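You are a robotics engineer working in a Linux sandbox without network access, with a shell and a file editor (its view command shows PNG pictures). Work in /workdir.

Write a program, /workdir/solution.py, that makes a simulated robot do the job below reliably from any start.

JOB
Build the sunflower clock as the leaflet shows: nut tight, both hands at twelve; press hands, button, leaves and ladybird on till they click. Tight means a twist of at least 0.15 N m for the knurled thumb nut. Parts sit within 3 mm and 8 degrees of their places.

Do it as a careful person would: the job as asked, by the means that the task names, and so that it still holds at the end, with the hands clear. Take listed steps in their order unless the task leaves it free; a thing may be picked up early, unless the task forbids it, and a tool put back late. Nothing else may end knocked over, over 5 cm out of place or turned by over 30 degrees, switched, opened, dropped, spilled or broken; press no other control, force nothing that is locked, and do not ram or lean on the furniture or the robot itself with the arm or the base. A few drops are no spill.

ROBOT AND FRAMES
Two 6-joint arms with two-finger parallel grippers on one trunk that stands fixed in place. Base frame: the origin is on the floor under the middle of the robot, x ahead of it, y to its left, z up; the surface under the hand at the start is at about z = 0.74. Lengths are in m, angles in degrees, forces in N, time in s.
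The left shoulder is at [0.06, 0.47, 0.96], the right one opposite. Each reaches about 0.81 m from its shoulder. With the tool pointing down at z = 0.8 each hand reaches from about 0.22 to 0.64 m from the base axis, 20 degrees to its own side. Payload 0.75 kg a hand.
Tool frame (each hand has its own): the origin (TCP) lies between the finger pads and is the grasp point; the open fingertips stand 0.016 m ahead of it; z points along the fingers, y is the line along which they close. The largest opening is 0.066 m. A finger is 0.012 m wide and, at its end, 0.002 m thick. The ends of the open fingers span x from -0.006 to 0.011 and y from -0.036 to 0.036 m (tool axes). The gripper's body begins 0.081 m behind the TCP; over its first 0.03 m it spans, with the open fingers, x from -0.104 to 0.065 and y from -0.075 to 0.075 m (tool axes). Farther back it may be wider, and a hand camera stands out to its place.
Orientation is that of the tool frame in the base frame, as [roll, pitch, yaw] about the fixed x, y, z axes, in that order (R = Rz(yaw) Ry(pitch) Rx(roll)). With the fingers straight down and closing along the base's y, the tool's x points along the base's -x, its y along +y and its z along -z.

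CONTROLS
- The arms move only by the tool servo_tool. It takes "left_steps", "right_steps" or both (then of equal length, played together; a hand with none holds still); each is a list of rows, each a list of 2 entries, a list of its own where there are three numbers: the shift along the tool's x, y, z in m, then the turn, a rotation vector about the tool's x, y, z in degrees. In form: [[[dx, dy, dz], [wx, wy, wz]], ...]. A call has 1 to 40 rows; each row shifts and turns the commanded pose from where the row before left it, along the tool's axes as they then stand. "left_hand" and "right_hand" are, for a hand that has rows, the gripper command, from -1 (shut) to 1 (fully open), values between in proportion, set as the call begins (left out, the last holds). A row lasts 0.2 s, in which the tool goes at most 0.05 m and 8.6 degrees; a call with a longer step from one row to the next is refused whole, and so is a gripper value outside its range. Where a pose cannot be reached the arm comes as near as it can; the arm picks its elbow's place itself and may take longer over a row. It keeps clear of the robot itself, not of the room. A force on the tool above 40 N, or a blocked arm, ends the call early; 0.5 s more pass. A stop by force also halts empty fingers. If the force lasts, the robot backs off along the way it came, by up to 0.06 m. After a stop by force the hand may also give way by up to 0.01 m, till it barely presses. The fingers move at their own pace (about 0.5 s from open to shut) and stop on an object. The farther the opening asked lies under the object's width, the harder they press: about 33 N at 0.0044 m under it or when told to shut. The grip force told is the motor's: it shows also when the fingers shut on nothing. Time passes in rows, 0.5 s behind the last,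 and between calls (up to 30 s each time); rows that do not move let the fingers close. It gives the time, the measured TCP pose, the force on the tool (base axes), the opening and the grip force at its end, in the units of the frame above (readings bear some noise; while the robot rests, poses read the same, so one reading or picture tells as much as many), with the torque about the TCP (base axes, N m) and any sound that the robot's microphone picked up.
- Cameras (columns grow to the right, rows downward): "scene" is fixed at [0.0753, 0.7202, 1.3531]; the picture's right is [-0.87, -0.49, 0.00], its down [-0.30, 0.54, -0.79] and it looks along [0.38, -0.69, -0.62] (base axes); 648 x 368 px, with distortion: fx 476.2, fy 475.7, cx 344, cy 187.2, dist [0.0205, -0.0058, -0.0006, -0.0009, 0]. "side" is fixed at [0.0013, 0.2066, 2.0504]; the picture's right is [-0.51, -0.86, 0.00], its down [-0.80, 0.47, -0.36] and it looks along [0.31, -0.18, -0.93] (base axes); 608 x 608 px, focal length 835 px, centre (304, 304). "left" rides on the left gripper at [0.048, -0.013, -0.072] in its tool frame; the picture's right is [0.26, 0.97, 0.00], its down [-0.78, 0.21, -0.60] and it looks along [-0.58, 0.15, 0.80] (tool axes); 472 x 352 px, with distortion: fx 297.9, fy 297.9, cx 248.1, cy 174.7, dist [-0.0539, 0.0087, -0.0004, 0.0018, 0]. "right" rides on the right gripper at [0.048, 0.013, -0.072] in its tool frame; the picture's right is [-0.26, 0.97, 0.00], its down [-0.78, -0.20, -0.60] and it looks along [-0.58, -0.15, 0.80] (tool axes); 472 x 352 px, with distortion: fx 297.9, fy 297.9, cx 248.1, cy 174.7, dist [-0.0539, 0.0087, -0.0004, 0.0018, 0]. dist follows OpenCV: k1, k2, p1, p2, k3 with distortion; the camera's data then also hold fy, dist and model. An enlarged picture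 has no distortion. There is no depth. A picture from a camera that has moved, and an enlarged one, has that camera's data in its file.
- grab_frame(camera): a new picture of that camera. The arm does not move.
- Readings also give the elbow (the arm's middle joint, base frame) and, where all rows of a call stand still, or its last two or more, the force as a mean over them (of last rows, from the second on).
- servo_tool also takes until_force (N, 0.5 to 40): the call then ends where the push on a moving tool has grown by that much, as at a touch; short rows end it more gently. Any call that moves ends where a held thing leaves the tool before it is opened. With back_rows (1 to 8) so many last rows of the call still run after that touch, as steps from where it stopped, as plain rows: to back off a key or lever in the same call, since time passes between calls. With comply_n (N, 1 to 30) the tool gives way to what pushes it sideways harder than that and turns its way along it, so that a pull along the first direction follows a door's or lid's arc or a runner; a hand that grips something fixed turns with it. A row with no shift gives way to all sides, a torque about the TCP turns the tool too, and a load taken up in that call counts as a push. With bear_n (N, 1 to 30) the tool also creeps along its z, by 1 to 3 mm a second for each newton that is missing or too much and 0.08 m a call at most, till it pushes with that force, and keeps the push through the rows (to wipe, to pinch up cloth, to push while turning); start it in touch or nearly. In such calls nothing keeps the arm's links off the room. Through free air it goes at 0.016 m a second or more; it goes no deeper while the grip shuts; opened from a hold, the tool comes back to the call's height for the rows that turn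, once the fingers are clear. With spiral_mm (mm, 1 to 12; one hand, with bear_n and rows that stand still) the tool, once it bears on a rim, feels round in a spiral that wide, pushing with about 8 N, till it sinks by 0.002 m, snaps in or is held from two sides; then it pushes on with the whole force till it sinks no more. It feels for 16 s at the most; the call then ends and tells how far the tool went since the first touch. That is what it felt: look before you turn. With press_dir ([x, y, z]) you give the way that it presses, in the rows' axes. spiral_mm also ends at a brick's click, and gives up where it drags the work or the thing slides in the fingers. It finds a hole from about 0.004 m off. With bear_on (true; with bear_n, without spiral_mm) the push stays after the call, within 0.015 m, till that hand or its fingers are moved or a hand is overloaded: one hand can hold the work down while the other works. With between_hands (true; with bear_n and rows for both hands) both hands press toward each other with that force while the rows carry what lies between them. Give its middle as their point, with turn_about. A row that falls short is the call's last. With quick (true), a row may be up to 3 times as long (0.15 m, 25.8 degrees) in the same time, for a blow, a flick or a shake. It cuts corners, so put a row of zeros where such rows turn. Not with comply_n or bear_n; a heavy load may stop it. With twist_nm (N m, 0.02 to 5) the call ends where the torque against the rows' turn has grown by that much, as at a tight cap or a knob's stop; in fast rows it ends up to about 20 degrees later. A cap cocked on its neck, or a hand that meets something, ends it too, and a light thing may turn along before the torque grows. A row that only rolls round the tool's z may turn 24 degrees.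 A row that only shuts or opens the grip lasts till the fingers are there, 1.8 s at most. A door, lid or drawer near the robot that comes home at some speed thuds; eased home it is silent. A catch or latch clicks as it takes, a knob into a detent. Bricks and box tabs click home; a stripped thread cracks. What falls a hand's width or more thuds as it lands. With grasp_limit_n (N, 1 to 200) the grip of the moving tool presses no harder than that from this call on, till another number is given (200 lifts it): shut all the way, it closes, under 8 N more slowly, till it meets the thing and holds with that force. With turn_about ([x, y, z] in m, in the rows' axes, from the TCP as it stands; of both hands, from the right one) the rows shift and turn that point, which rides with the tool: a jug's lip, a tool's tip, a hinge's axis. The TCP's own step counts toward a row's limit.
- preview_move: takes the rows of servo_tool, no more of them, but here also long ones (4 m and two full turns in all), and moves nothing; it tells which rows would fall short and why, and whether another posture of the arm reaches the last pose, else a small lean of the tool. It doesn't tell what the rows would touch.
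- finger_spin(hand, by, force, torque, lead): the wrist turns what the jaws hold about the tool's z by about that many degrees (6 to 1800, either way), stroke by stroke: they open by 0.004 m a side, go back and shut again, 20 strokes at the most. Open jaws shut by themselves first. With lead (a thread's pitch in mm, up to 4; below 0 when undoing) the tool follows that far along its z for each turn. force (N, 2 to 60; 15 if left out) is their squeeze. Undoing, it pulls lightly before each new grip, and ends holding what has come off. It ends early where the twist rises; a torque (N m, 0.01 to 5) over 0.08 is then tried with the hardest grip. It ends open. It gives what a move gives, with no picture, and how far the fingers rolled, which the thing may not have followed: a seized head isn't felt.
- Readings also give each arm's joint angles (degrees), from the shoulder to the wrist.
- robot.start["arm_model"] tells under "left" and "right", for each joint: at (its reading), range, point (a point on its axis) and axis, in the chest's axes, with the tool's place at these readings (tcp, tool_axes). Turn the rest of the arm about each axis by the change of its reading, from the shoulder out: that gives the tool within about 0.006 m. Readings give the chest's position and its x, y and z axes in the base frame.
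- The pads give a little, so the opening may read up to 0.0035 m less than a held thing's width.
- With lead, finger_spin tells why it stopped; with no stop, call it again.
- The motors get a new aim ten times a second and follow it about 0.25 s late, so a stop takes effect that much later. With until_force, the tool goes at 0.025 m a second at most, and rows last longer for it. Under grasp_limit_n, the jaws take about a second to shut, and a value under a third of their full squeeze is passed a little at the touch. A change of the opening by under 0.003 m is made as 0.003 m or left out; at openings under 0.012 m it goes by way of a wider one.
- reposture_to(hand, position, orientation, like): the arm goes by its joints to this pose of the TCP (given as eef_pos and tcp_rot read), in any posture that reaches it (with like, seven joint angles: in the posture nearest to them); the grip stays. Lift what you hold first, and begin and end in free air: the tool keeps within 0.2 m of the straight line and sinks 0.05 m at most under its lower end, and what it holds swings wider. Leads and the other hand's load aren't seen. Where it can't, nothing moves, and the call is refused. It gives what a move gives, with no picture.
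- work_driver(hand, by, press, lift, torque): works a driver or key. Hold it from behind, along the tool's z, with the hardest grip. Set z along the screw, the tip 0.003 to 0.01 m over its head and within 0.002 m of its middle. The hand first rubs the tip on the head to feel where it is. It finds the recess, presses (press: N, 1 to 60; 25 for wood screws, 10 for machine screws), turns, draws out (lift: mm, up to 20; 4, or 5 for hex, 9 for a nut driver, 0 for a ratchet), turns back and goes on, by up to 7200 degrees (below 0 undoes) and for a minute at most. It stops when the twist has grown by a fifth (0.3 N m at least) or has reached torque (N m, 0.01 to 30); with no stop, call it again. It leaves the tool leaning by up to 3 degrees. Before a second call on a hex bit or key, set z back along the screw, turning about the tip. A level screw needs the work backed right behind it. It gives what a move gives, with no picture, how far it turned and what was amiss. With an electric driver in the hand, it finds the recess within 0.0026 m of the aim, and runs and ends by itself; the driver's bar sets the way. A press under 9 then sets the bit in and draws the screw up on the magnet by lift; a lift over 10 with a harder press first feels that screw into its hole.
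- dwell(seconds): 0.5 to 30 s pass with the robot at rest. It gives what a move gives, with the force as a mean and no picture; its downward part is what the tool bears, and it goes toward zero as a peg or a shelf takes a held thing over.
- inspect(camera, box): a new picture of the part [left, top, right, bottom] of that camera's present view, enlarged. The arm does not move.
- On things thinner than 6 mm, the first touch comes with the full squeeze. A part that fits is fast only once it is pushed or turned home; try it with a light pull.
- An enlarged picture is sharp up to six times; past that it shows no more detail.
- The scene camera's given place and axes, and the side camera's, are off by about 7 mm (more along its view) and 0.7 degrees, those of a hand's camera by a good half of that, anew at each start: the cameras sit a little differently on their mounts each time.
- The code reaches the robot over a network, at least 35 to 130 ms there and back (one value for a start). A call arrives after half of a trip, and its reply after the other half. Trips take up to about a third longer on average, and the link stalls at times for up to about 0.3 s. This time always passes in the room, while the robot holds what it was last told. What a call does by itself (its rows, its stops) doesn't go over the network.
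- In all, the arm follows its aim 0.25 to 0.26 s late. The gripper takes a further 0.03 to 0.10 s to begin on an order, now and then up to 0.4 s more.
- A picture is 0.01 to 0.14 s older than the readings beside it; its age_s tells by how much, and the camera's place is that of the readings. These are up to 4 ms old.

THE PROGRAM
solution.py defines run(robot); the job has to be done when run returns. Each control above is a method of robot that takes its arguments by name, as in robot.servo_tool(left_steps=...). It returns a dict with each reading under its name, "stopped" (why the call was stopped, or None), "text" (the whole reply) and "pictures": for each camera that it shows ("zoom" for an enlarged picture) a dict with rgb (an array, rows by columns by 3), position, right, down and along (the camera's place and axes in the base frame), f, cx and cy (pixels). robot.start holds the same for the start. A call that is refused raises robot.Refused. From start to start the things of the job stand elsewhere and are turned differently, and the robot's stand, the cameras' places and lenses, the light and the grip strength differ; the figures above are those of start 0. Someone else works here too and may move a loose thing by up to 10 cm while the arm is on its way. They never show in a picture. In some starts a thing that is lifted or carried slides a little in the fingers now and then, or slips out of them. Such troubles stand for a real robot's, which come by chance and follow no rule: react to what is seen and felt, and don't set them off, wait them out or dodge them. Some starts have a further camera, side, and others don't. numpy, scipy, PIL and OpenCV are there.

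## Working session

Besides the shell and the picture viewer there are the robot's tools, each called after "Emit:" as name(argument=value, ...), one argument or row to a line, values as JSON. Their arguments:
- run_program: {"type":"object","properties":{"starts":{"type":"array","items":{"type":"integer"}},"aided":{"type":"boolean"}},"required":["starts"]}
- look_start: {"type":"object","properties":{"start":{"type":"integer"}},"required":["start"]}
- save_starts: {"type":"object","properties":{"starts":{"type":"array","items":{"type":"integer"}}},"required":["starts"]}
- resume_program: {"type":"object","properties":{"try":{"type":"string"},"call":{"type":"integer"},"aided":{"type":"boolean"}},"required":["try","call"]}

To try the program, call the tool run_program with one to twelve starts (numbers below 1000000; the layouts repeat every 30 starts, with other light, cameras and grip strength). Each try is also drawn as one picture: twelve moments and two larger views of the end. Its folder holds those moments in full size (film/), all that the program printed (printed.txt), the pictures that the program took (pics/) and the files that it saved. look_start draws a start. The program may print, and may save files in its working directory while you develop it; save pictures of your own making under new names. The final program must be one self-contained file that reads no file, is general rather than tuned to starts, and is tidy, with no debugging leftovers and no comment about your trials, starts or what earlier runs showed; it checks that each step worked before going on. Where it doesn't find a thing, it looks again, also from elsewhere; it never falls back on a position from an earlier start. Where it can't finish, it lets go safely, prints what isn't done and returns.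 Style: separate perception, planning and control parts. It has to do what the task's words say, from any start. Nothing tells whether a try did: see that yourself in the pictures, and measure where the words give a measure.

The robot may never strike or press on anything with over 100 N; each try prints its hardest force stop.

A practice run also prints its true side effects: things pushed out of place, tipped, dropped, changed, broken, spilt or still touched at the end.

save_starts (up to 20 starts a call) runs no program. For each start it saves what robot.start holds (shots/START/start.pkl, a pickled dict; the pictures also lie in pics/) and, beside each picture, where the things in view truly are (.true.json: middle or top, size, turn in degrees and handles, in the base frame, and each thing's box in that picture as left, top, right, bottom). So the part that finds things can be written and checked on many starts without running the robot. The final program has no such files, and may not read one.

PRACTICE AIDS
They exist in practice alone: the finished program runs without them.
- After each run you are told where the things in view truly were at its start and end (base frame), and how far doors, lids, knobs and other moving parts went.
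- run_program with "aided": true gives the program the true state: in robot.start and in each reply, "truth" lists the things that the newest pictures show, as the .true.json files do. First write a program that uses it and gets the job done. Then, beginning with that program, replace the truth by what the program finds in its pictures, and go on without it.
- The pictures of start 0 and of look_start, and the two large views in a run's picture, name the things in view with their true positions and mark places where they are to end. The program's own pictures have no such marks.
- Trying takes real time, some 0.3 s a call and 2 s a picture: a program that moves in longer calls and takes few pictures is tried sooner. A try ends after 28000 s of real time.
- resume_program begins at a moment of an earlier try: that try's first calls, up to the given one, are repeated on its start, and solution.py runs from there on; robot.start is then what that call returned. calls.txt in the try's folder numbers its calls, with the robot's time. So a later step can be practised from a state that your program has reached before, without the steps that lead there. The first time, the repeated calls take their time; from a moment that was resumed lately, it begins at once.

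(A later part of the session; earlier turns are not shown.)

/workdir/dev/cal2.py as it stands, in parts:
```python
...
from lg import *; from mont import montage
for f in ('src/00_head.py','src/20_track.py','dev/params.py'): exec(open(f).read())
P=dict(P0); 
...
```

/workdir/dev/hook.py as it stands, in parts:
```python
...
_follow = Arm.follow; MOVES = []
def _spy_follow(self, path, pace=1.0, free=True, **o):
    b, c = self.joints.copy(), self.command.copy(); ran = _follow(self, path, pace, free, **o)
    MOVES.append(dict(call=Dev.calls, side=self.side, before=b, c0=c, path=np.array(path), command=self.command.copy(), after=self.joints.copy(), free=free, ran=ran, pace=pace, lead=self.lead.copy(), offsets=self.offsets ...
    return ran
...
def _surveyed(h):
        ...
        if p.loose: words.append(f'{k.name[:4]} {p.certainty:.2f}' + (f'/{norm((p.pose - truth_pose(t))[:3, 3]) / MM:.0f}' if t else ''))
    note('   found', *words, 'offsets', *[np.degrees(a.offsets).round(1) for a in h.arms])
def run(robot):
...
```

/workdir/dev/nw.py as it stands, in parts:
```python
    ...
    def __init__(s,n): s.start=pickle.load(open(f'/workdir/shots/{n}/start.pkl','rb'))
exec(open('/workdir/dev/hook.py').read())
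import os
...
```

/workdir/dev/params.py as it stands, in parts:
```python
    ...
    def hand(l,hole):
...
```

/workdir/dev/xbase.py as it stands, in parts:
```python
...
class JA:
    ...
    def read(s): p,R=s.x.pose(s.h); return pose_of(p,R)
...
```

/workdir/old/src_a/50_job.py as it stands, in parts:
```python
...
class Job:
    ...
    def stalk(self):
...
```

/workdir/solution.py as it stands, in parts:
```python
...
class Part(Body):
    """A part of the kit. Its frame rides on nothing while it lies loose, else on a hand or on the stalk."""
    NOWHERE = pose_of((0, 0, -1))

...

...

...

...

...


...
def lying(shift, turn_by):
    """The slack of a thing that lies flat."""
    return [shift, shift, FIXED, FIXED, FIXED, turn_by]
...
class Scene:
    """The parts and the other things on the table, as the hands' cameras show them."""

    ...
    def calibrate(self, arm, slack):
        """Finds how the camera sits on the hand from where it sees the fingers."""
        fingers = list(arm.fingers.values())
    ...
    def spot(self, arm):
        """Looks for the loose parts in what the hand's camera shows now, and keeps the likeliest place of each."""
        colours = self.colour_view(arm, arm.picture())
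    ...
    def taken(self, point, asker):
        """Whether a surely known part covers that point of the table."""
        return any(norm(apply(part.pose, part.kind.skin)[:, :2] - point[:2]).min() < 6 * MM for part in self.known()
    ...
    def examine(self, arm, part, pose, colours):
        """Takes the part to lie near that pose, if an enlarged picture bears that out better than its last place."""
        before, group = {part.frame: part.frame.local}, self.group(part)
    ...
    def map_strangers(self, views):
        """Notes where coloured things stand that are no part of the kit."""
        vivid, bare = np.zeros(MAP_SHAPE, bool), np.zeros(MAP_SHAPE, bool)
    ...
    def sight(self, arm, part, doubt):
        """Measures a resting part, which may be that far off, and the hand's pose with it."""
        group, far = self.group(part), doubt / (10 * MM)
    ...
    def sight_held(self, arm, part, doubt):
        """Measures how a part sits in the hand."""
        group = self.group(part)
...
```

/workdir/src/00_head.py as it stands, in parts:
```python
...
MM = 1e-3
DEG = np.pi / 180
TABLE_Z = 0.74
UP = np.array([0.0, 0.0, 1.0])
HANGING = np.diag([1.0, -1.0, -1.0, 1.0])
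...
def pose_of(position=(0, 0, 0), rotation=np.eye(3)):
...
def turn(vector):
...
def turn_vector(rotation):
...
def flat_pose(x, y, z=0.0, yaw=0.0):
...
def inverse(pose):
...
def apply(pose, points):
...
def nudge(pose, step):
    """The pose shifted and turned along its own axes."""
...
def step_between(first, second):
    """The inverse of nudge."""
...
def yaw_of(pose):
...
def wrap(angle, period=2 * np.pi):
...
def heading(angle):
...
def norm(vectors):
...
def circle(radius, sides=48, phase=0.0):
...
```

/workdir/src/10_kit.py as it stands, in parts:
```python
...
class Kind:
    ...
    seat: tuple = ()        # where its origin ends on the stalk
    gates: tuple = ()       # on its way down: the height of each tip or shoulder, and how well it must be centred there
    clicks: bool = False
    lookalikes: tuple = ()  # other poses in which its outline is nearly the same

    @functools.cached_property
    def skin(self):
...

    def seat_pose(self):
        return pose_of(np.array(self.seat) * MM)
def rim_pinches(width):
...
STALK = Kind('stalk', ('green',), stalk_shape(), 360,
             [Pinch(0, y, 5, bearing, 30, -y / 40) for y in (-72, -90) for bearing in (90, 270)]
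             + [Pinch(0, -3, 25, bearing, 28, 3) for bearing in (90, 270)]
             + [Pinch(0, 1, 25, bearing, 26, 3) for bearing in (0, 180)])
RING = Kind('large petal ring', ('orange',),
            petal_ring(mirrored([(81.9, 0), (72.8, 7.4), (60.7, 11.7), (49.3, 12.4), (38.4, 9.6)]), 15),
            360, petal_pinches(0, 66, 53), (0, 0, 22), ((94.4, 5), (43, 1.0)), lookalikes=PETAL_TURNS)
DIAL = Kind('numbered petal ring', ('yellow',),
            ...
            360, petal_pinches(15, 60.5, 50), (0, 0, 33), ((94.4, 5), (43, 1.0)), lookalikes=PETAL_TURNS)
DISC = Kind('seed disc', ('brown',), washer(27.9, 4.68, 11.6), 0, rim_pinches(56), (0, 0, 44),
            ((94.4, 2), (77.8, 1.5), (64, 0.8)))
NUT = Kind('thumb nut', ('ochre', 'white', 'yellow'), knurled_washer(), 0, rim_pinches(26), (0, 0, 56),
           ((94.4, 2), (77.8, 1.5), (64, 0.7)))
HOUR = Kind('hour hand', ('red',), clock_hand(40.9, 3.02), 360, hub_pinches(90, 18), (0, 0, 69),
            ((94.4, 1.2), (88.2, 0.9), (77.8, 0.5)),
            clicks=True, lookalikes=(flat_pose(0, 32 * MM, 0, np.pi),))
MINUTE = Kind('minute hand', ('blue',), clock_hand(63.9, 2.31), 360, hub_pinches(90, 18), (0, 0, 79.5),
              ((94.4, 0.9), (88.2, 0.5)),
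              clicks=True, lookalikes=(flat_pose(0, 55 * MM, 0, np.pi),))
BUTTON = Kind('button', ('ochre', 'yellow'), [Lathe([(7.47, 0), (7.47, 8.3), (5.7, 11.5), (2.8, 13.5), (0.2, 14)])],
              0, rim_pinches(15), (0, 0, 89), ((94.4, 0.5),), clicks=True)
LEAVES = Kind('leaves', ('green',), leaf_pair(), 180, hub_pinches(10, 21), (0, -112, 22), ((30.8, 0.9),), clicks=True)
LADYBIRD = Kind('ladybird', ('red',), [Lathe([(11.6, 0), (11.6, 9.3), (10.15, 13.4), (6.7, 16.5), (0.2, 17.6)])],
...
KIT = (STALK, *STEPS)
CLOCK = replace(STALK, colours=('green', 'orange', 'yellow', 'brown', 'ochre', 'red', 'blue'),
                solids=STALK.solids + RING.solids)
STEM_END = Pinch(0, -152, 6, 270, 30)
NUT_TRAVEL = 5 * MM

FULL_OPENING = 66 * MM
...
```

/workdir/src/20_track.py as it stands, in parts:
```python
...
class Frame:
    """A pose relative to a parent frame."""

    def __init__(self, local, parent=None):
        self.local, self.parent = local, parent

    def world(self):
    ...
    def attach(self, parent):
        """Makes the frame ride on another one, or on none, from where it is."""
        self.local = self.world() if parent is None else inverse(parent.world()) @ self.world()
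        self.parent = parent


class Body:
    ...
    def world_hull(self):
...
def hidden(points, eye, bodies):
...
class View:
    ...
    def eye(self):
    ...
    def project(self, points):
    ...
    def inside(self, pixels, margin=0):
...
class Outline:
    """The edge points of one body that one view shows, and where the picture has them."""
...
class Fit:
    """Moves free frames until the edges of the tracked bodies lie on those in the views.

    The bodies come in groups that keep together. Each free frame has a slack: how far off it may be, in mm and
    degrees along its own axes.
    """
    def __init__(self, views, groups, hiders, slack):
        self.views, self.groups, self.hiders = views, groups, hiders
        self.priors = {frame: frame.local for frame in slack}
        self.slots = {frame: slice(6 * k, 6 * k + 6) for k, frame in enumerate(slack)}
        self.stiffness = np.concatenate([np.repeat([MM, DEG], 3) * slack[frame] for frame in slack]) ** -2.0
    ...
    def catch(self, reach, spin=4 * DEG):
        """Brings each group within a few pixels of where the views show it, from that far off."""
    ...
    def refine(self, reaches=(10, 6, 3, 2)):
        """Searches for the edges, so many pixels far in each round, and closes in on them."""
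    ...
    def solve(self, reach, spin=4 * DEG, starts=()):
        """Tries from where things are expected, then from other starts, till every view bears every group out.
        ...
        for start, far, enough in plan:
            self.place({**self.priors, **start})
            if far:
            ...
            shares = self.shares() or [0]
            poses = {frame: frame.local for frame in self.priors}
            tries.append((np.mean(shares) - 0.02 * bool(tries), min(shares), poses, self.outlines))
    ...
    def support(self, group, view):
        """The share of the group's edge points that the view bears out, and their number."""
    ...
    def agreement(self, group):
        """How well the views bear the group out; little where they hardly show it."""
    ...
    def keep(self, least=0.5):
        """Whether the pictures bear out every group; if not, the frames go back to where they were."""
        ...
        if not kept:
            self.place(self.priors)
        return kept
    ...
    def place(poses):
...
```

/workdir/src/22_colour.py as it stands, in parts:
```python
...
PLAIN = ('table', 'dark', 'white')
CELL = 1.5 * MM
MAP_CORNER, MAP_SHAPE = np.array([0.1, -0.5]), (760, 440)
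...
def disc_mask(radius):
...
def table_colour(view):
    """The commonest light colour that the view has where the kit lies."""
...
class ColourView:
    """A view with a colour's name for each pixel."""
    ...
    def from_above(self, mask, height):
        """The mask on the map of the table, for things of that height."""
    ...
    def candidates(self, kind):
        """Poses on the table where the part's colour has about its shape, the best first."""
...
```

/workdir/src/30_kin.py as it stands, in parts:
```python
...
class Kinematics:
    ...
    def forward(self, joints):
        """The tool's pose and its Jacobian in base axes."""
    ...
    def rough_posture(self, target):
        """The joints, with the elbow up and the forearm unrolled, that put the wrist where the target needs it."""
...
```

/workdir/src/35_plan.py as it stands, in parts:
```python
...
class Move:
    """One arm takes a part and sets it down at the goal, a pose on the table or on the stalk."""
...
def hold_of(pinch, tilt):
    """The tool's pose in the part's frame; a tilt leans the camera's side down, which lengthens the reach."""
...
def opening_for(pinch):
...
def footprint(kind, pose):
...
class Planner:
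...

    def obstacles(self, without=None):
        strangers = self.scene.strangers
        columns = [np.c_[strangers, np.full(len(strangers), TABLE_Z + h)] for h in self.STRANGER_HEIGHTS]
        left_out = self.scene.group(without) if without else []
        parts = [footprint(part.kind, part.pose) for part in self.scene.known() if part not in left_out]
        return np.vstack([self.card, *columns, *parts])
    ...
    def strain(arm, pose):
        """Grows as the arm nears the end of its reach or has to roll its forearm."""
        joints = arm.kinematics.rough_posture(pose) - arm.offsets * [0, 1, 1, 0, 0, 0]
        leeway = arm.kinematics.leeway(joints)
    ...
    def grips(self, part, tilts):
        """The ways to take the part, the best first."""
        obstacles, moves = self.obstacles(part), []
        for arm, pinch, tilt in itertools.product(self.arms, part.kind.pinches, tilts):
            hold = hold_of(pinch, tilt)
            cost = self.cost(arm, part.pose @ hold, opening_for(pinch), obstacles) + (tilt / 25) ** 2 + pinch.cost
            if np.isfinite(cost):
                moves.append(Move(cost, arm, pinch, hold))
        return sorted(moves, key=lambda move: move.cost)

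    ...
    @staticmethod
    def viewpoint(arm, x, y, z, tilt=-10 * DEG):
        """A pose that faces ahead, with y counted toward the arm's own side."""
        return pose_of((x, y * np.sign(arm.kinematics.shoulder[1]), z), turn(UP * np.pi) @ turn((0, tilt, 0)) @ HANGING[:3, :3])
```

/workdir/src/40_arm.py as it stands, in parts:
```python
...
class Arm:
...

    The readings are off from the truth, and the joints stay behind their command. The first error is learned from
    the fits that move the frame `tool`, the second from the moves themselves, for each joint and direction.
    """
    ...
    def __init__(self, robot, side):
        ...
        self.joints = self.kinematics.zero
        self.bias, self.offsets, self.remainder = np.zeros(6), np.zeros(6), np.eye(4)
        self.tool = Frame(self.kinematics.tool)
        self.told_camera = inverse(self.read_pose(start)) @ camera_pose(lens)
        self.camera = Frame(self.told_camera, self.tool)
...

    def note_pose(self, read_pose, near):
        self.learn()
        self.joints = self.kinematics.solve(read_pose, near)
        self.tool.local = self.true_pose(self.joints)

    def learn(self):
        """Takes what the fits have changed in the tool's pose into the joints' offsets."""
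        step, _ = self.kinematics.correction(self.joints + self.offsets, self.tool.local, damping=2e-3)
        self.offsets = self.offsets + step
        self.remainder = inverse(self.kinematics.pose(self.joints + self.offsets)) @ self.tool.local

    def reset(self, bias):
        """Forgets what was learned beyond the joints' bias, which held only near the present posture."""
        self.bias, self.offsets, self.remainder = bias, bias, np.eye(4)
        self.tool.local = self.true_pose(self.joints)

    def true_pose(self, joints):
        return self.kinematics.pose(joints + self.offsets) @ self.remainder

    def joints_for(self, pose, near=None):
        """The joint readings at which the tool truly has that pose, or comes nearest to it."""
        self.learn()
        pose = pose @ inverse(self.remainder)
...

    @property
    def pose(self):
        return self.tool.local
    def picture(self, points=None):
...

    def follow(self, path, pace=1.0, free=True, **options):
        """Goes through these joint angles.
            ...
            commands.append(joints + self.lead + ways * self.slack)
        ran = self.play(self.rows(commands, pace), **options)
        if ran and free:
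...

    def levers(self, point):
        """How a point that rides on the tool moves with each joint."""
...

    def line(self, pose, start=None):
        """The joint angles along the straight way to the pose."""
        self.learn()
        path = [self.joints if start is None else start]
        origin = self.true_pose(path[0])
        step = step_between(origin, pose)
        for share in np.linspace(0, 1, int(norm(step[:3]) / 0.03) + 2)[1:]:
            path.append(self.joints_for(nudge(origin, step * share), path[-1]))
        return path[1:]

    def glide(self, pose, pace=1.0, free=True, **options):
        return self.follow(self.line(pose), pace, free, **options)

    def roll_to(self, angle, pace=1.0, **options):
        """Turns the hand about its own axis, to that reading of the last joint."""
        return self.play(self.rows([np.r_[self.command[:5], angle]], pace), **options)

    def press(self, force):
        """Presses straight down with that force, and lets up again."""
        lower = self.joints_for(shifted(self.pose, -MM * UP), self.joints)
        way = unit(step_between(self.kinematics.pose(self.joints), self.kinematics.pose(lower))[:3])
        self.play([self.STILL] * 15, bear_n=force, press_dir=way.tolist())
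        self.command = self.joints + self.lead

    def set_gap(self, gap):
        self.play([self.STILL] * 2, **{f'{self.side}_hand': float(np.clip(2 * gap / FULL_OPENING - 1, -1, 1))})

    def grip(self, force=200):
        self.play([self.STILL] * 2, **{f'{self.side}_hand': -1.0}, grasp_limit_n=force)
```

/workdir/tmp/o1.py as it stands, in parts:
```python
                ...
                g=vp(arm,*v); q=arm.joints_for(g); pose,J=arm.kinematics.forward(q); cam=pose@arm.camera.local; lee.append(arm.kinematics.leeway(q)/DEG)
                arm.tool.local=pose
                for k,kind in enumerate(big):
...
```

```bash
cd /workdir; rm -rf old/src_b; cp -r src old/src_b; python3 - <<'E'
import re
def sub(path, old, new, count=1):
    s=open(path).read(); assert s.count(old)>=1,(path,old[:60]); open(path,'w').write(s.replace(old,new,count))
T='src/20_track.py'
sub(T,'''    """A pose relative to a parent frame."""

    def __init__(self, local, parent=None):
        self.local, self.parent = local, parent
''','''    """A pose relative to a parent frame. An anchor is a pose that the frame is known to stay near."""

    def __init__(self, local, parent=None):
        self.local, self.parent, self.anchor = local, parent, None
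''')
sub(T,'''        self.parent = parent

''','''        self.parent, self.anchor = parent, None

''')
sub(T,'''    The bodies come in groups that keep together. Each free frame has a slack: how far off it may be, in mm and
    degrees along its own axes.''','''    The bodies come in groups that keep together. Each free frame has a slack: how far it may be from its anchor, or
    else from where it was, in mm and degrees along its own axes.''')
sub(T,'''        self.priors = {frame: frame.local for frame in slack}
''','''        self.before = {frame: frame.local for frame in slack}
        self.priors = {frame: frame.local if frame.anchor is None else frame.anchor for frame in slack}
''')
sub(T,"self.place({**self.priors, **start})","self.place({**self.before, **start})")
sub(T,"poses = {frame: frame.local for frame in self.priors}","poses = {frame: frame.local for frame in self.before}")
sub(T,"            self.place(self.priors)","            self.place(self.before)")

A='src/40_arm.py'
sub(A,'''    The readings are off from the truth, and the joints stay behind their command. The first error is learned from
    the fits that move the frame `tool`, the second from the moves themselves, for each joint and direction.''',
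'''    Each joint's reading has a bias. With that known, the readings give the anchor of the frame `tool`; fits to the
    pictures correct the rest. The joints also stay behind their command, which is learned from the moves themselves.''')
sub(A,'''        self.bias, self.offsets, self.remainder = np.zeros(6), np.zeros(6), np.eye(4)
        self.tool = Frame(self.kinematics.tool)
''','''        self.tool = Frame(np.eye(4))
        self.reset(np.zeros(6))
''')
s=open(A).read()
a=s.index('    def note_pose('); b=s.index('    @property\n    def pose(self):')
s=s[:a]+'''    def note_pose(self, read_pose, near):
        self.joints = self.kinematics.solve(read_pose, near)
        self.tool.local, self.tool.anchor = self.true_pose(self.joints), self.kinematics.pose(self.joints + self.bias)

    def reset(self, bias):
        """Sets the bias and drops the correction, which holds only near the posture in which it was measured."""
        self.bias = bias
        self.tool.local = self.tool.anchor = self.kinematics.pose(self.joints + bias)

    def correction(self):
        return self.tool.local @ inverse(self.tool.anchor)

    def true_pose(self, joints):
        return self.correction() @ self.kinematics.pose(joints + self.bias)

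    def joints_for(self, pose, near=None):
        """The joint readings at which the tool truly has that pose, or comes nearest to it."""
        pose = inverse(self.correction()) @ pose
        near = self.kinematics.rough_posture(pose) if near is None else near + self.bias
        return self.kinematics.solve(pose, near, self.kinematics.limits + self.bias + self.SPARE) - self.bias

'''+s[b:]
a=s.index('    def levers('); b=s.index('    def roll_to(')
s=s[:a]+'''    def line(self, pose, start=None):
        """The joint angles along the straight way to the pose."""
        path = [self.joints if start is None else start]
        origin = self.true_pose(path[0])
        step = step_between(origin, pose)
        for share in np.linspace(0, 1, int(norm(step[:3]) / 0.03) + 2)[1:]:
            path.append(self.joints_for(nudge(origin, step * share), path[-1]))
        return path[1:]

    def glide(self, pose, pace=1.0, free=True):
        return self.follow(self.line(pose), pace, free)

    # -- fine moves of a point that is given in the tool's frame --------------------------------------------------------

    def levers(self, point):
        """How the point moves with each joint."""
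        pose, jacobian = self.kinematics.forward(self.joints + self.bias)
        return jacobian[:3] + np.cross(jacobian[3:].T, pose[:3, :3] @ point).T

    def dip_way(self, point):
        """How the point moves for each metre that the shoulder alone lowers it."""
        lever = self.levers(point)[:, 1]
        return -lever / lever[2]

    def dip(self, point, depth, free=True):
        """Lowers the point by the shoulder alone, which leaves out the scatter of the other joints."""
        self.follow([self.joints - np.eye(6)[1] * depth / self.levers(point)[2, 1]], 0.06, free)

    def wrist_step(self, point, shift):
        """The step of the two wrist joints, which are the finest, that shifts the point sideways."""
        return np.r_[0, 0, 0, np.linalg.solve(self.levers(point)[:2, 3:5], shift[:2]), 0]

    def settle(self, goal, point, sideways, upward):
        """Brings the point to where the goal has it, within these tolerances, in as many moves as that takes."""
        for count in range(12):
            miss = apply(goal, point) - apply(self.pose, point)
            askew = norm(turn_vector(inverse(goal) @ self.pose)) > (1.5 + 0.2 * count) * DEG
            if askew or norm(miss[:2]) > 4 * MM or abs(miss[2]) > 12 * MM:
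                self.glide(goal, 0.25)
            elif abs(miss[2]) > upward:
                self.dip(point, -miss[2])
            elif norm(miss[:2]) > sideways:
                self.follow([self.joints + self.wrist_step(point, miss)])
            else:
                return

    def feel(self, point, reach, sink):
        """Rubs the point to and fro in a star, under the push of a dip, till it has sunk that far."""
        middle, floor = self.command, apply(self.pose, point)[2] - sink
        for angles in np.arange(12).reshape(-1, 2) * 75 * DEG:
            steps = [self.wrist_step(point, reach * heading(angle)) for angle in angles]
            steps = [share * step + np.sign(share * step) * self.slack for step in steps for share in (1, 0, -1, 0)]
            self.play(self.rows([middle + step for step in steps], 0.06))
            if self.reply['stopped'] or apply(self.pose, point)[2] < floor:
                return

    # -- turning, pressing and gripping -------------------------------------------------------------------------------

'''+s[b:]
s=s.replace("def follow(self, path, pace=1.0, free=True, **options):","def follow(self, path, pace=1.0, free=True):").replace("ran = self.play(self.rows(commands, pace), **options)","ran = self.play(self.rows(commands, pace))")
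open(A,'w').write(s)
sub('src/35_plan.py','arm.offsets * [0, 1, 1, 0, 0, 0]','arm.bias * [0, 1, 1, 0, 0, 0]')
sub('dev/hook.py',', offsets=self.offsets.copy()))','))')
sub('dev/hook.py','a.offsets','a.bias')
sub('dev/hook.py','def _spy_follow(self, path, pace=1.0, free=True, **o):','def _spy_follow(self, path, pace=1.0, free=True):')
sub('dev/hook.py','_follow(self, path, pace, free, **o)','_follow(self, path, pace, free)')
sub('tmp/o1.py','arm.tool.local=pose','arm.tool.local=arm.tool.anchor=pose')
E
python3 tmp/o1.py
```

```text
base mean [17.84 10.71  1.68  0.3   0.28  2.24  7.2   3.07] max [23.24 13.62  3.38  0.38  0.46  2.97] [4. 1.] leeway [12. 26. 31. 26.]
b+1 mean [2.54 1.35 1.27 0.2  0.21 0.23 9.27 4.53] max [3.12 1.67 1.8  0.27 0.26 0.3 ] [6. 2.] leeway [12. 26. 31. 26. 27.]
b+2 mean [ 1.98  1.17  1.16  0.18  0.18  0.19 10.93  5.87] max [2.97 1.57 1.58 0.24 0.25 0.3 ] [8. 3.] leeway [12. 26. 31. 26. 27. 32.]
alt mean [1.87 0.95 1.09 0.15 0.18 0.14 9.2  6.6 ] max [2.29 1.13 1.38 0.17 0.2  0.17] [7. 5.] leeway [26. 31. 26. 12. 24.]
alt2 mean [ 1.58  0.89  0.98  0.14  0.16  0.13 10.73  7.67] max [2.24 1.11 1.18 0.17 0.19 0.16] [8. 5.] leeway [26. 31. 26. 12. 24. 26.]
```

```bash
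cd /workdir; cat > src/25_scene.py <<'E'


# =============================================================================
# Perception: what is where
# =============================================================================

class Part(Body):
    """A part of the kit. Its frame rides on nothing while it lies loose, else on a hand or on the stalk."""
    NOWHERE = pose_of((0, 0, -1))

    def __init__(self, kind):
        super().__init__(kind.solids, Frame(self.NOWHERE))
        self.kind = kind
        self.certainty = 0.0

    @property
    def pose(self):
        return self.frame.world()

    @property
    def loose(self):
        return self.frame.parent is None

    @property
    def seated(self):
        return self.frame.anchor is not None

    def forget(self):
        self.frame.attach(None)
        self.frame.local, self.certainty = self.NOWHERE, 0.0

    def lay_flat(self):
        self.frame.attach(None)
        self.frame.local = flat_pose(*self.pose[:2, 3], TABLE_Z, yaw_of(self.pose))

    def on_post(self, height):
        """Its pose on the stalk at that height, if it is centred and level."""
        return flat_pose(*self.kind.seat_pose()[:2, 3], height, yaw_of(self.frame.local))


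@dataclass
class Sighting:
    """Where a hand saw a part that lay on the table."""
    arm: object
    joints: np.ndarray
    part: Part
    relative: np.ndarray    # the part's pose in the tool's frame
    certainty: float

    def pose(self, bias):
        return self.arm.kinematics.pose(self.joints + bias) @ self.relative

    def place(self):
        """The pose on the table that lies on the line of sight."""
        pose = self.pose(self.arm.bias)
        eye = apply(pose @ inverse(self.relative), self.arm.camera.local[:3, 3])
        point = eye + (pose[:3, 3] - eye) * (TABLE_Z - eye[2]) / (pose[2, 3] - eye[2])
        return flat_pose(*point[:2], TABLE_Z, yaw_of(pose))


def joint_biases(arms, sightings):
    """How far each joint's reading is off, so that all sightings of a part have it flat on the table, at one place."""
    parts = list(dict.fromkeys(sighting.part for sighting in sightings))
    noise = np.r_[1.5, 1.5, 1, 0.5, 0.5, 0.3] * np.repeat([MM, DEG], 3)

    def residuals(values):
        biases, places = dict(zip(arms, values[:12].reshape(2, 6))), dict(zip(parts, values[12:].reshape(-1, 3)))
        misses = []
        for sighting in sightings:
            pose, (x, y, yaw) = sighting.pose(biases[sighting.arm]), places[sighting.part]
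            misses.append(np.r_[pose[:3, 3] - (x, y, TABLE_Z), pose[:2, 2], wrap(yaw_of(pose) - yaw, 30 * DEG)] / noise)
        return np.r_[np.ravel(misses), values[:12] / np.radians(np.tile([2, 1, 2, 3, 3, 4], 2))]

    values = np.r_[arms[0].bias, arms[1].bias, np.ravel([(*p.pose[:2, 3], yaw_of(p.pose)) for p in parts])]
    for loss in ('soft_l1', 'cauchy'):
        values = least_squares(residuals, values, loss=loss, f_scale=1.5, x_scale=0.01, max_nfev=15).x
    return values[:12].reshape(2, 6)


def surroundings(parts, margin):
    hull = np.vstack([part.world_hull() for part in parts])
    return np.vstack([hull + margin * heading(angle) for angle in np.arange(4) * np.pi / 2])


def lying(shift, turn_by):
    """The slack of a thing that lies flat."""
    return [shift, shift, 1e-3, 1e-3, 1e-3, turn_by]


def floating(shift, turn_by):
    return [shift] * 3 + [turn_by] * 3


TOOL_SLACK = floating(1.5, 0.4)
SEAT_SLACK = [0.3, 0.3, 0.1, 0.1, 0.1, 1]


class Scene:
    """The parts and the other things on the table, as the hands' cameras show them."""

    def __init__(self, arms):
        self.arms = arms
        self.parts = {kind: Part(kind) for kind in KIT}
        self.stalk = self.parts[STALK]
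        self.table_colours = {}
        self.sightings, self.glances = [], []
        self.biases_known = False
        self.strangers = np.zeros((0, 2))

    def known(self):
        return [part for part in self.parts.values() if part.certainty]

    def hiders(self):
        return [*self.known(), *(body for arm in self.arms for body in arm.bodies)]

    def riding(self, frame):
        return [part for part in self.parts.values() if part.frame.parent is frame]

    def group(self, part):
        """The part and what is seated on it."""
        return [part, *(rider for rider in self.riding(part.frame) if rider.seated)]

    def colour_view(self, arm, view):
        if arm not in self.table_colours:
            self.table_colours[arm] = table_colour(view)
        return ColourView(view, self.table_colours[arm])

    def calibrate(self, arm, slack):
        """Finds how the camera sits on the hand from where it sees the fingers."""
        fingers = list(arm.fingers.values())
        view = arm.picture()
        fit = Fit([view], [fingers], self.hiders(), {arm.camera: floating(slack, 0.1 * slack)})
        if slack > 1:
            fit.catch(0.012, 0).refine((20, 12, 8))
        return fit.refine((5, 3, 2)).keep(0.75)

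    # -- finding things -----------------------------------------------------------------------------------------------

    def forget_loose(self):
        self.sightings, self.glances = [], []
        for part in self.parts.values():
            if part.loose:
                part.forget()

    def spot(self, arm):
        """Looks for the loose parts in what the hand's camera shows now, and keeps the likeliest place of each."""
        colours = self.colour_view(arm, arm.picture())
        self.glances.append((arm, arm.joints, colours))
        for part in sorted(self.parts.values(), key=lambda part: -part.radius):
            look = CLOCK if self.riding(part.frame) else part.kind
            for pose in colours.candidates(look)[:3] if part.loose else ():
                wanted = self.is_landmark(part) and norm(pose[:3, 3] - part.pose[:3, 3]) < 0.05
                if (wanted or part.certainty < 0.85) and not self.taken(pose[:3, 3], part):
                    self.examine(arm, part, pose, look.colours)

    def is_landmark(self, part):
        """Whether sightings of the part are to tell the joints' biases."""
        return part.radius > 0.05 and not self.biases_known

    def taken(self, point, asker):
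        """Whether a surely known part covers that point of the table."""
        return any(norm(apply(part.pose, part.kind.skin)[:, :2] - point[:2]).min() < 6 * MM for part in self.known()
                   if part.certainty > 0.75 and self.stalk not in (part, asker) and part is not asker)

    def examine(self, arm, part, pose, colours):
        """Takes the part to lie near that pose, if an enlarged picture bears that out better than its last place."""
        before, group = part.frame.local, self.group(part)
        part.frame.local = pose
        view = arm.picture(surroundings(group, 0.015))
        hiders = [*{*self.hiders(), *group}]
        slack = {part.frame: [10, 10, 6, 3, 3, 10] if self.is_landmark(part) else [10, 10, 1, 0.2, 0.2, 10]}
        Fit([view], [group], hiders, slack).catch(0.012 * min(len(group), 2)).refine((14, 10, 6, 4))
        trials, found = [], part.pose
        for other in (np.eye(4), *(part.kind.lookalikes if len(group) == 1 else RING.lookalikes)):
            part.frame.local = found @ other
            fit = Fit([view], [group], hiders, {part.frame: lying(3, 3)}).refine((6, 3))
            trials.append((fit.agreement(group), part.pose))
        part.frame.local = max(trials, key=lambda trial: trial[0])[1]
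        fit = Fit([view], [group], hiders, slack).refine((4, 2))
        shown = fit.support(group, view)[1] / max(sum(len(Outline(view, body, group).points) for body in group), 1)
        colour = self.colour_view(arm, view).share(part, colours, hiders)
        certainty = fit.agreement(group) * min(1, 0.3 + shown) * min(1, 0.4 + colour)
        relative, part.frame.local = inverse(arm.pose) @ part.pose, before
        if certainty > 0.5:
            self.add(Sighting(arm, arm.joints, part, relative, certainty))

    def add(self, sighting):
        """Places each part by its best sighting, with the joints' biases that fit the landmarks best."""
        self.sightings.append(sighting)
        self.place_sighted()
        sure = [seen for seen in self.sightings if self.is_landmark(seen.part) and seen.certainty > 0.7
                and norm(seen.place()[:3, 3] - seen.part.pose[:3, 3]) < 0.05]
        if any(seen is sighting for seen in sure):
            for arm, bias in zip(self.arms, joint_biases(self.arms, sure)):
                arm.reset(bias)
            self.place_sighted()

    def place_sighted(self):
        for sighting in sorted(self.sightings, key=lambda sighting: sighting.certainty):
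            sighting.part.frame.local, sighting.part.certainty = sighting.place(), sighting.certainty

    def map_strangers(self):
        """Notes where coloured things stand that are no part of the kit."""
        vivid, bare = np.zeros(MAP_SHAPE, bool), np.zeros(MAP_SHAPE, bool)
        while self.glances:
            arm, joints, colours = self.glances.pop()
            colours.view.frame = Frame(arm.kinematics.pose(joints + arm.bias) @ arm.camera.local)
            mask = 1 - colours.mask(PLAIN)
            _, blobs = cv2.connectedComponents(mask)
            pixels = colours.view.project(np.vstack([apply(p.pose, p.kind.skin) for p in self.known()]))
            columns, rows = np.round(pixels[colours.view.inside(pixels)]).astype(int).T
            mask[np.isin(blobs, blobs[rows, columns])] = 0
            vivid |= cv2.morphologyEx(colours.from_above(mask, 0), cv2.MORPH_OPEN, disc_mask(5 * MM)) > 0
            bare |= cv2.erode(colours.from_above(colours.mask(['table']), 0), disc_mask(8 * MM)) > 0
        self.strangers = MAP_CORNER + np.argwhere((vivid & ~bare)[::3, ::3])[:, ::-1] * 3 * CELL

    # -- measuring things that are about where they are expected ------------------------------------------------------

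    def sight(self, arm, part, doubt, slack=None):
        """Measures a resting part, which may be that far off, and the hand's pose with it."""
        if part.frame.parent is self.stalk.frame:
            return self.sight(arm, self.stalk, doubt) and self.find_on_post([arm], part)
        group = self.group(part)
        view = arm.picture(surroundings(group, doubt + 5 * MM))
        slacks = {part.frame: slack or lying(doubt / MM, 3), arm.tool: TOOL_SLACK}
        return Fit([view], [group], self.hiders(), slacks).solve(doubt, 8 * DEG).keep(0.5 if len(group) == 1 else 0.45)

    def sight_held(self, arm, part, doubt):
        """Measures how a part sits in the hand."""
        group = self.group(part)
        view = arm.picture(surroundings(group, doubt + 3 * MM))
        slack = {part.frame: floating(doubt / MM, 1.5 * doubt / MM)}
        return Fit([view], [group], self.hiders(), slack).solve(doubt, 8 * DEG).keep()

    def watch(self, arms, part, slack, guesses=()):
        """Measures a part against the clock, from the hand that handles it and maybe from the side.

        Returns the hands whose pictures bear the result out.
        """
        if self.stalk.loose:
            self.stalk.lay_flat()
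        clock = [built for built in self.group(self.stalk) if built is not part]
        post = self.stalk.pose @ part.kind.seat_pose()
        around = apply(post, np.c_[circle(0.032, 8), np.zeros(8)])
        near = [point + offset for point in (post[:3, 3], part.pose[:3, 3]) for offset in (-0.015 * UP, 0.02 * UP)]
        crops = np.vstack([around, around - 0.02 * UP, surroundings([part], 3 * MM)]), np.vstack([around, near])
        views = {arm: arm.picture(crop) for arm, crop in zip(arms, crops)}
        slacks = {**{built.frame: SEAT_SLACK for built in clock}, **{arm.tool: TOOL_SLACK for arm in arms},
                  self.stalk.frame: [1, 1, 0.2, 0.3, 0.3, 0.7], part.frame: slack}
        starts = [{part.frame: guess} for guess in guesses]
        for witnesses in dict.fromkeys([tuple(arms), *zip(arms)]):
            fit = Fit([views[arm] for arm in witnesses], [[part], clock], self.hiders(), slacks)
            if fit.solve(5 * MM, starts=starts).keep(0.45):
                return witnesses
        return ()

    def find_on_post(self, arms, part):
        """Measures a part that is left on its post, where it rests on its seat or is caught above that."""
        last, anchor = part.frame.local, part.frame.anchor
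        part.frame.local = part.frame.anchor = part.on_post(part.kind.rest * MM)
        guesses = [last, *(part.on_post(gate * MM) for gate in part.kind.gates[1:])]
        witnesses = self.watch(arms, part, [0.5, 0.5, 10, 3, 3, 3], guesses)
        part.frame.anchor = anchor
        if not witnesses:
            part.frame.local = last
        return witnesses
E
python3 - <<'E'
def sub(path, old, new, count=1):
    s=open(path).read(); assert s.count(old)>=1,(path,old[:60]); open(path,'w').write(s.replace(old,new,count))
K='/workdir/src/10_kit.py'
sub(K,"gates: tuple = ()       # on its way down: the height of each tip or shoulder, and how well it must be centred there","gates: tuple = ()       # on its way down: the height of each tip or shoulder that it has to pass")
sub(K,"    lookalikes: tuple = ()  # other poses in which its outline is nearly the same\n","    lookalikes: tuple = ()  # other poses in which its outline is nearly the same\n    thread: float = 0.0     # how far above its seat it stays until it is screwed down\n")
sub(K,'''    def seat_pose(self):''','''    @property
    def rest(self):
        return self.seat[2] + self.thread

    def seat_pose(self):''')
sub(K,"((94.4, 5), (43, 1.0))","(94.4, 44)",2)
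sub(K,"rim_pinches(56), (0, 0, 44),\n            ((94.4, 2), (77.8, 1.5), (64, 0.8)))","rim_pinches(56), (0, 0, 44), (94.4, 77.8, 64))")
sub(K,"((94.4, 2), (77.8, 1.5), (64, 0.7)))","(94.4, 77.8, 64), thread=5)")
sub(K,"(0, 0, 69),\n            ((94.4, 1.2), (88.2, 0.9), (77.8, 0.5)),\n","(0, 0, 69), (94.4, 88.2, 77.8),\n")
sub(K,"(0, 0, 79.5),\n              ((94.4, 0.9), (88.2, 0.5)),\n","(0, 0, 79), (94.4, 88.2),\n")
sub(K,"((94.4, 0.5),)","(94.4,)")
sub(K,"((30.8, 0.9),)","(30.8,)",2)
sub(K,"NUT_TRAVEL = 5 * MM\n","")
sub(K,"for y in (-72, -90) for bearing","for y in (-72, -90, -128) for bearing")
P='/workdir/src/35_plan.py'
sub(P,'''    def obstacles(self, without=None):
        strangers = self.scene.strangers
        columns = [np.c_[strangers, np.full(len(strangers), TABLE_Z + h)] for h in self.STRANGER_HEIGHTS]
        left_out = self.scene.group(without) if without else []
''','''    def obstacles(self, without=None, riders=False):
        """Points on all that stands about but one part, and but what rides on that unless asked for."""
        strangers = self.scene.strangers
        columns = [np.c_[strangers, np.full(len(strangers), TABLE_Z + h)] for h in self.STRANGER_HEIGHTS]
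        left_out = [without, *(self.scene.riding(without.frame) if without and not riders else ())]
''')
sub(P,'''        obstacles, moves = self.obstacles(part), []
        for arm, pinch, tilt in itertools.product(self.arms, part.kind.pinches, tilts):
            hold = hold_of(pinch, tilt)
            cost = self.cost(arm, part.pose @ hold, opening_for(pinch), obstacles) + (tilt / 25) ** 2 + pinch.cost
            if np.isfinite(cost):
                moves.append(Move(cost, arm, pinch, hold))
''','''        obstacles, moves = self.obstacles(part, riders=True), []
        probes = footprint(part.kind, part.pose)[::len(part.kind.rim) // 12]
        hiders = [other for other in self.scene.known() if other not in self.scene.group(part)]
        for arm, pinch, tilt in itertools.product(self.arms, part.kind.pinches, tilts):
            hold = hold_of(pinch, tilt)
            cost = self.cost(arm, part.pose @ hold, opening_for(pinch), obstacles) + (tilt / 25) ** 2 + pinch.cost
            if np.isfinite(cost):
                unseen = hidden(probes, apply(part.pose @ hold, arm.camera.local[:3, 3]), hiders).mean()
                moves.append(Move(cost + 4 * unseen, arm, pinch, hold))
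''')
sub(P,'''    def viewpoint(arm, x, y, z, tilt=-10 * DEG):
        """A pose that faces ahead, with y counted toward the arm's own side."""
        return pose_of((x, y * np.sign(arm.kinematics.shoulder[1]), z), turn(UP * np.pi) @ turn((0, tilt, 0)) @ HANGING[:3, :3])''',
'''    def viewpoint(arm, x, y, z, inward=0, tilt=-10):
        """A pose that faces ahead or so many degrees inward, with y counted toward the arm's own side."""
        side = np.sign(arm.kinematics.shoulder[1])
        return flat_pose(x, side * y, z, np.pi - side * inward * DEG) @ pose_of(rotation=turn((0, tilt * DEG, 0))) @ HANGING''')
E
```

```text
(no output)
```

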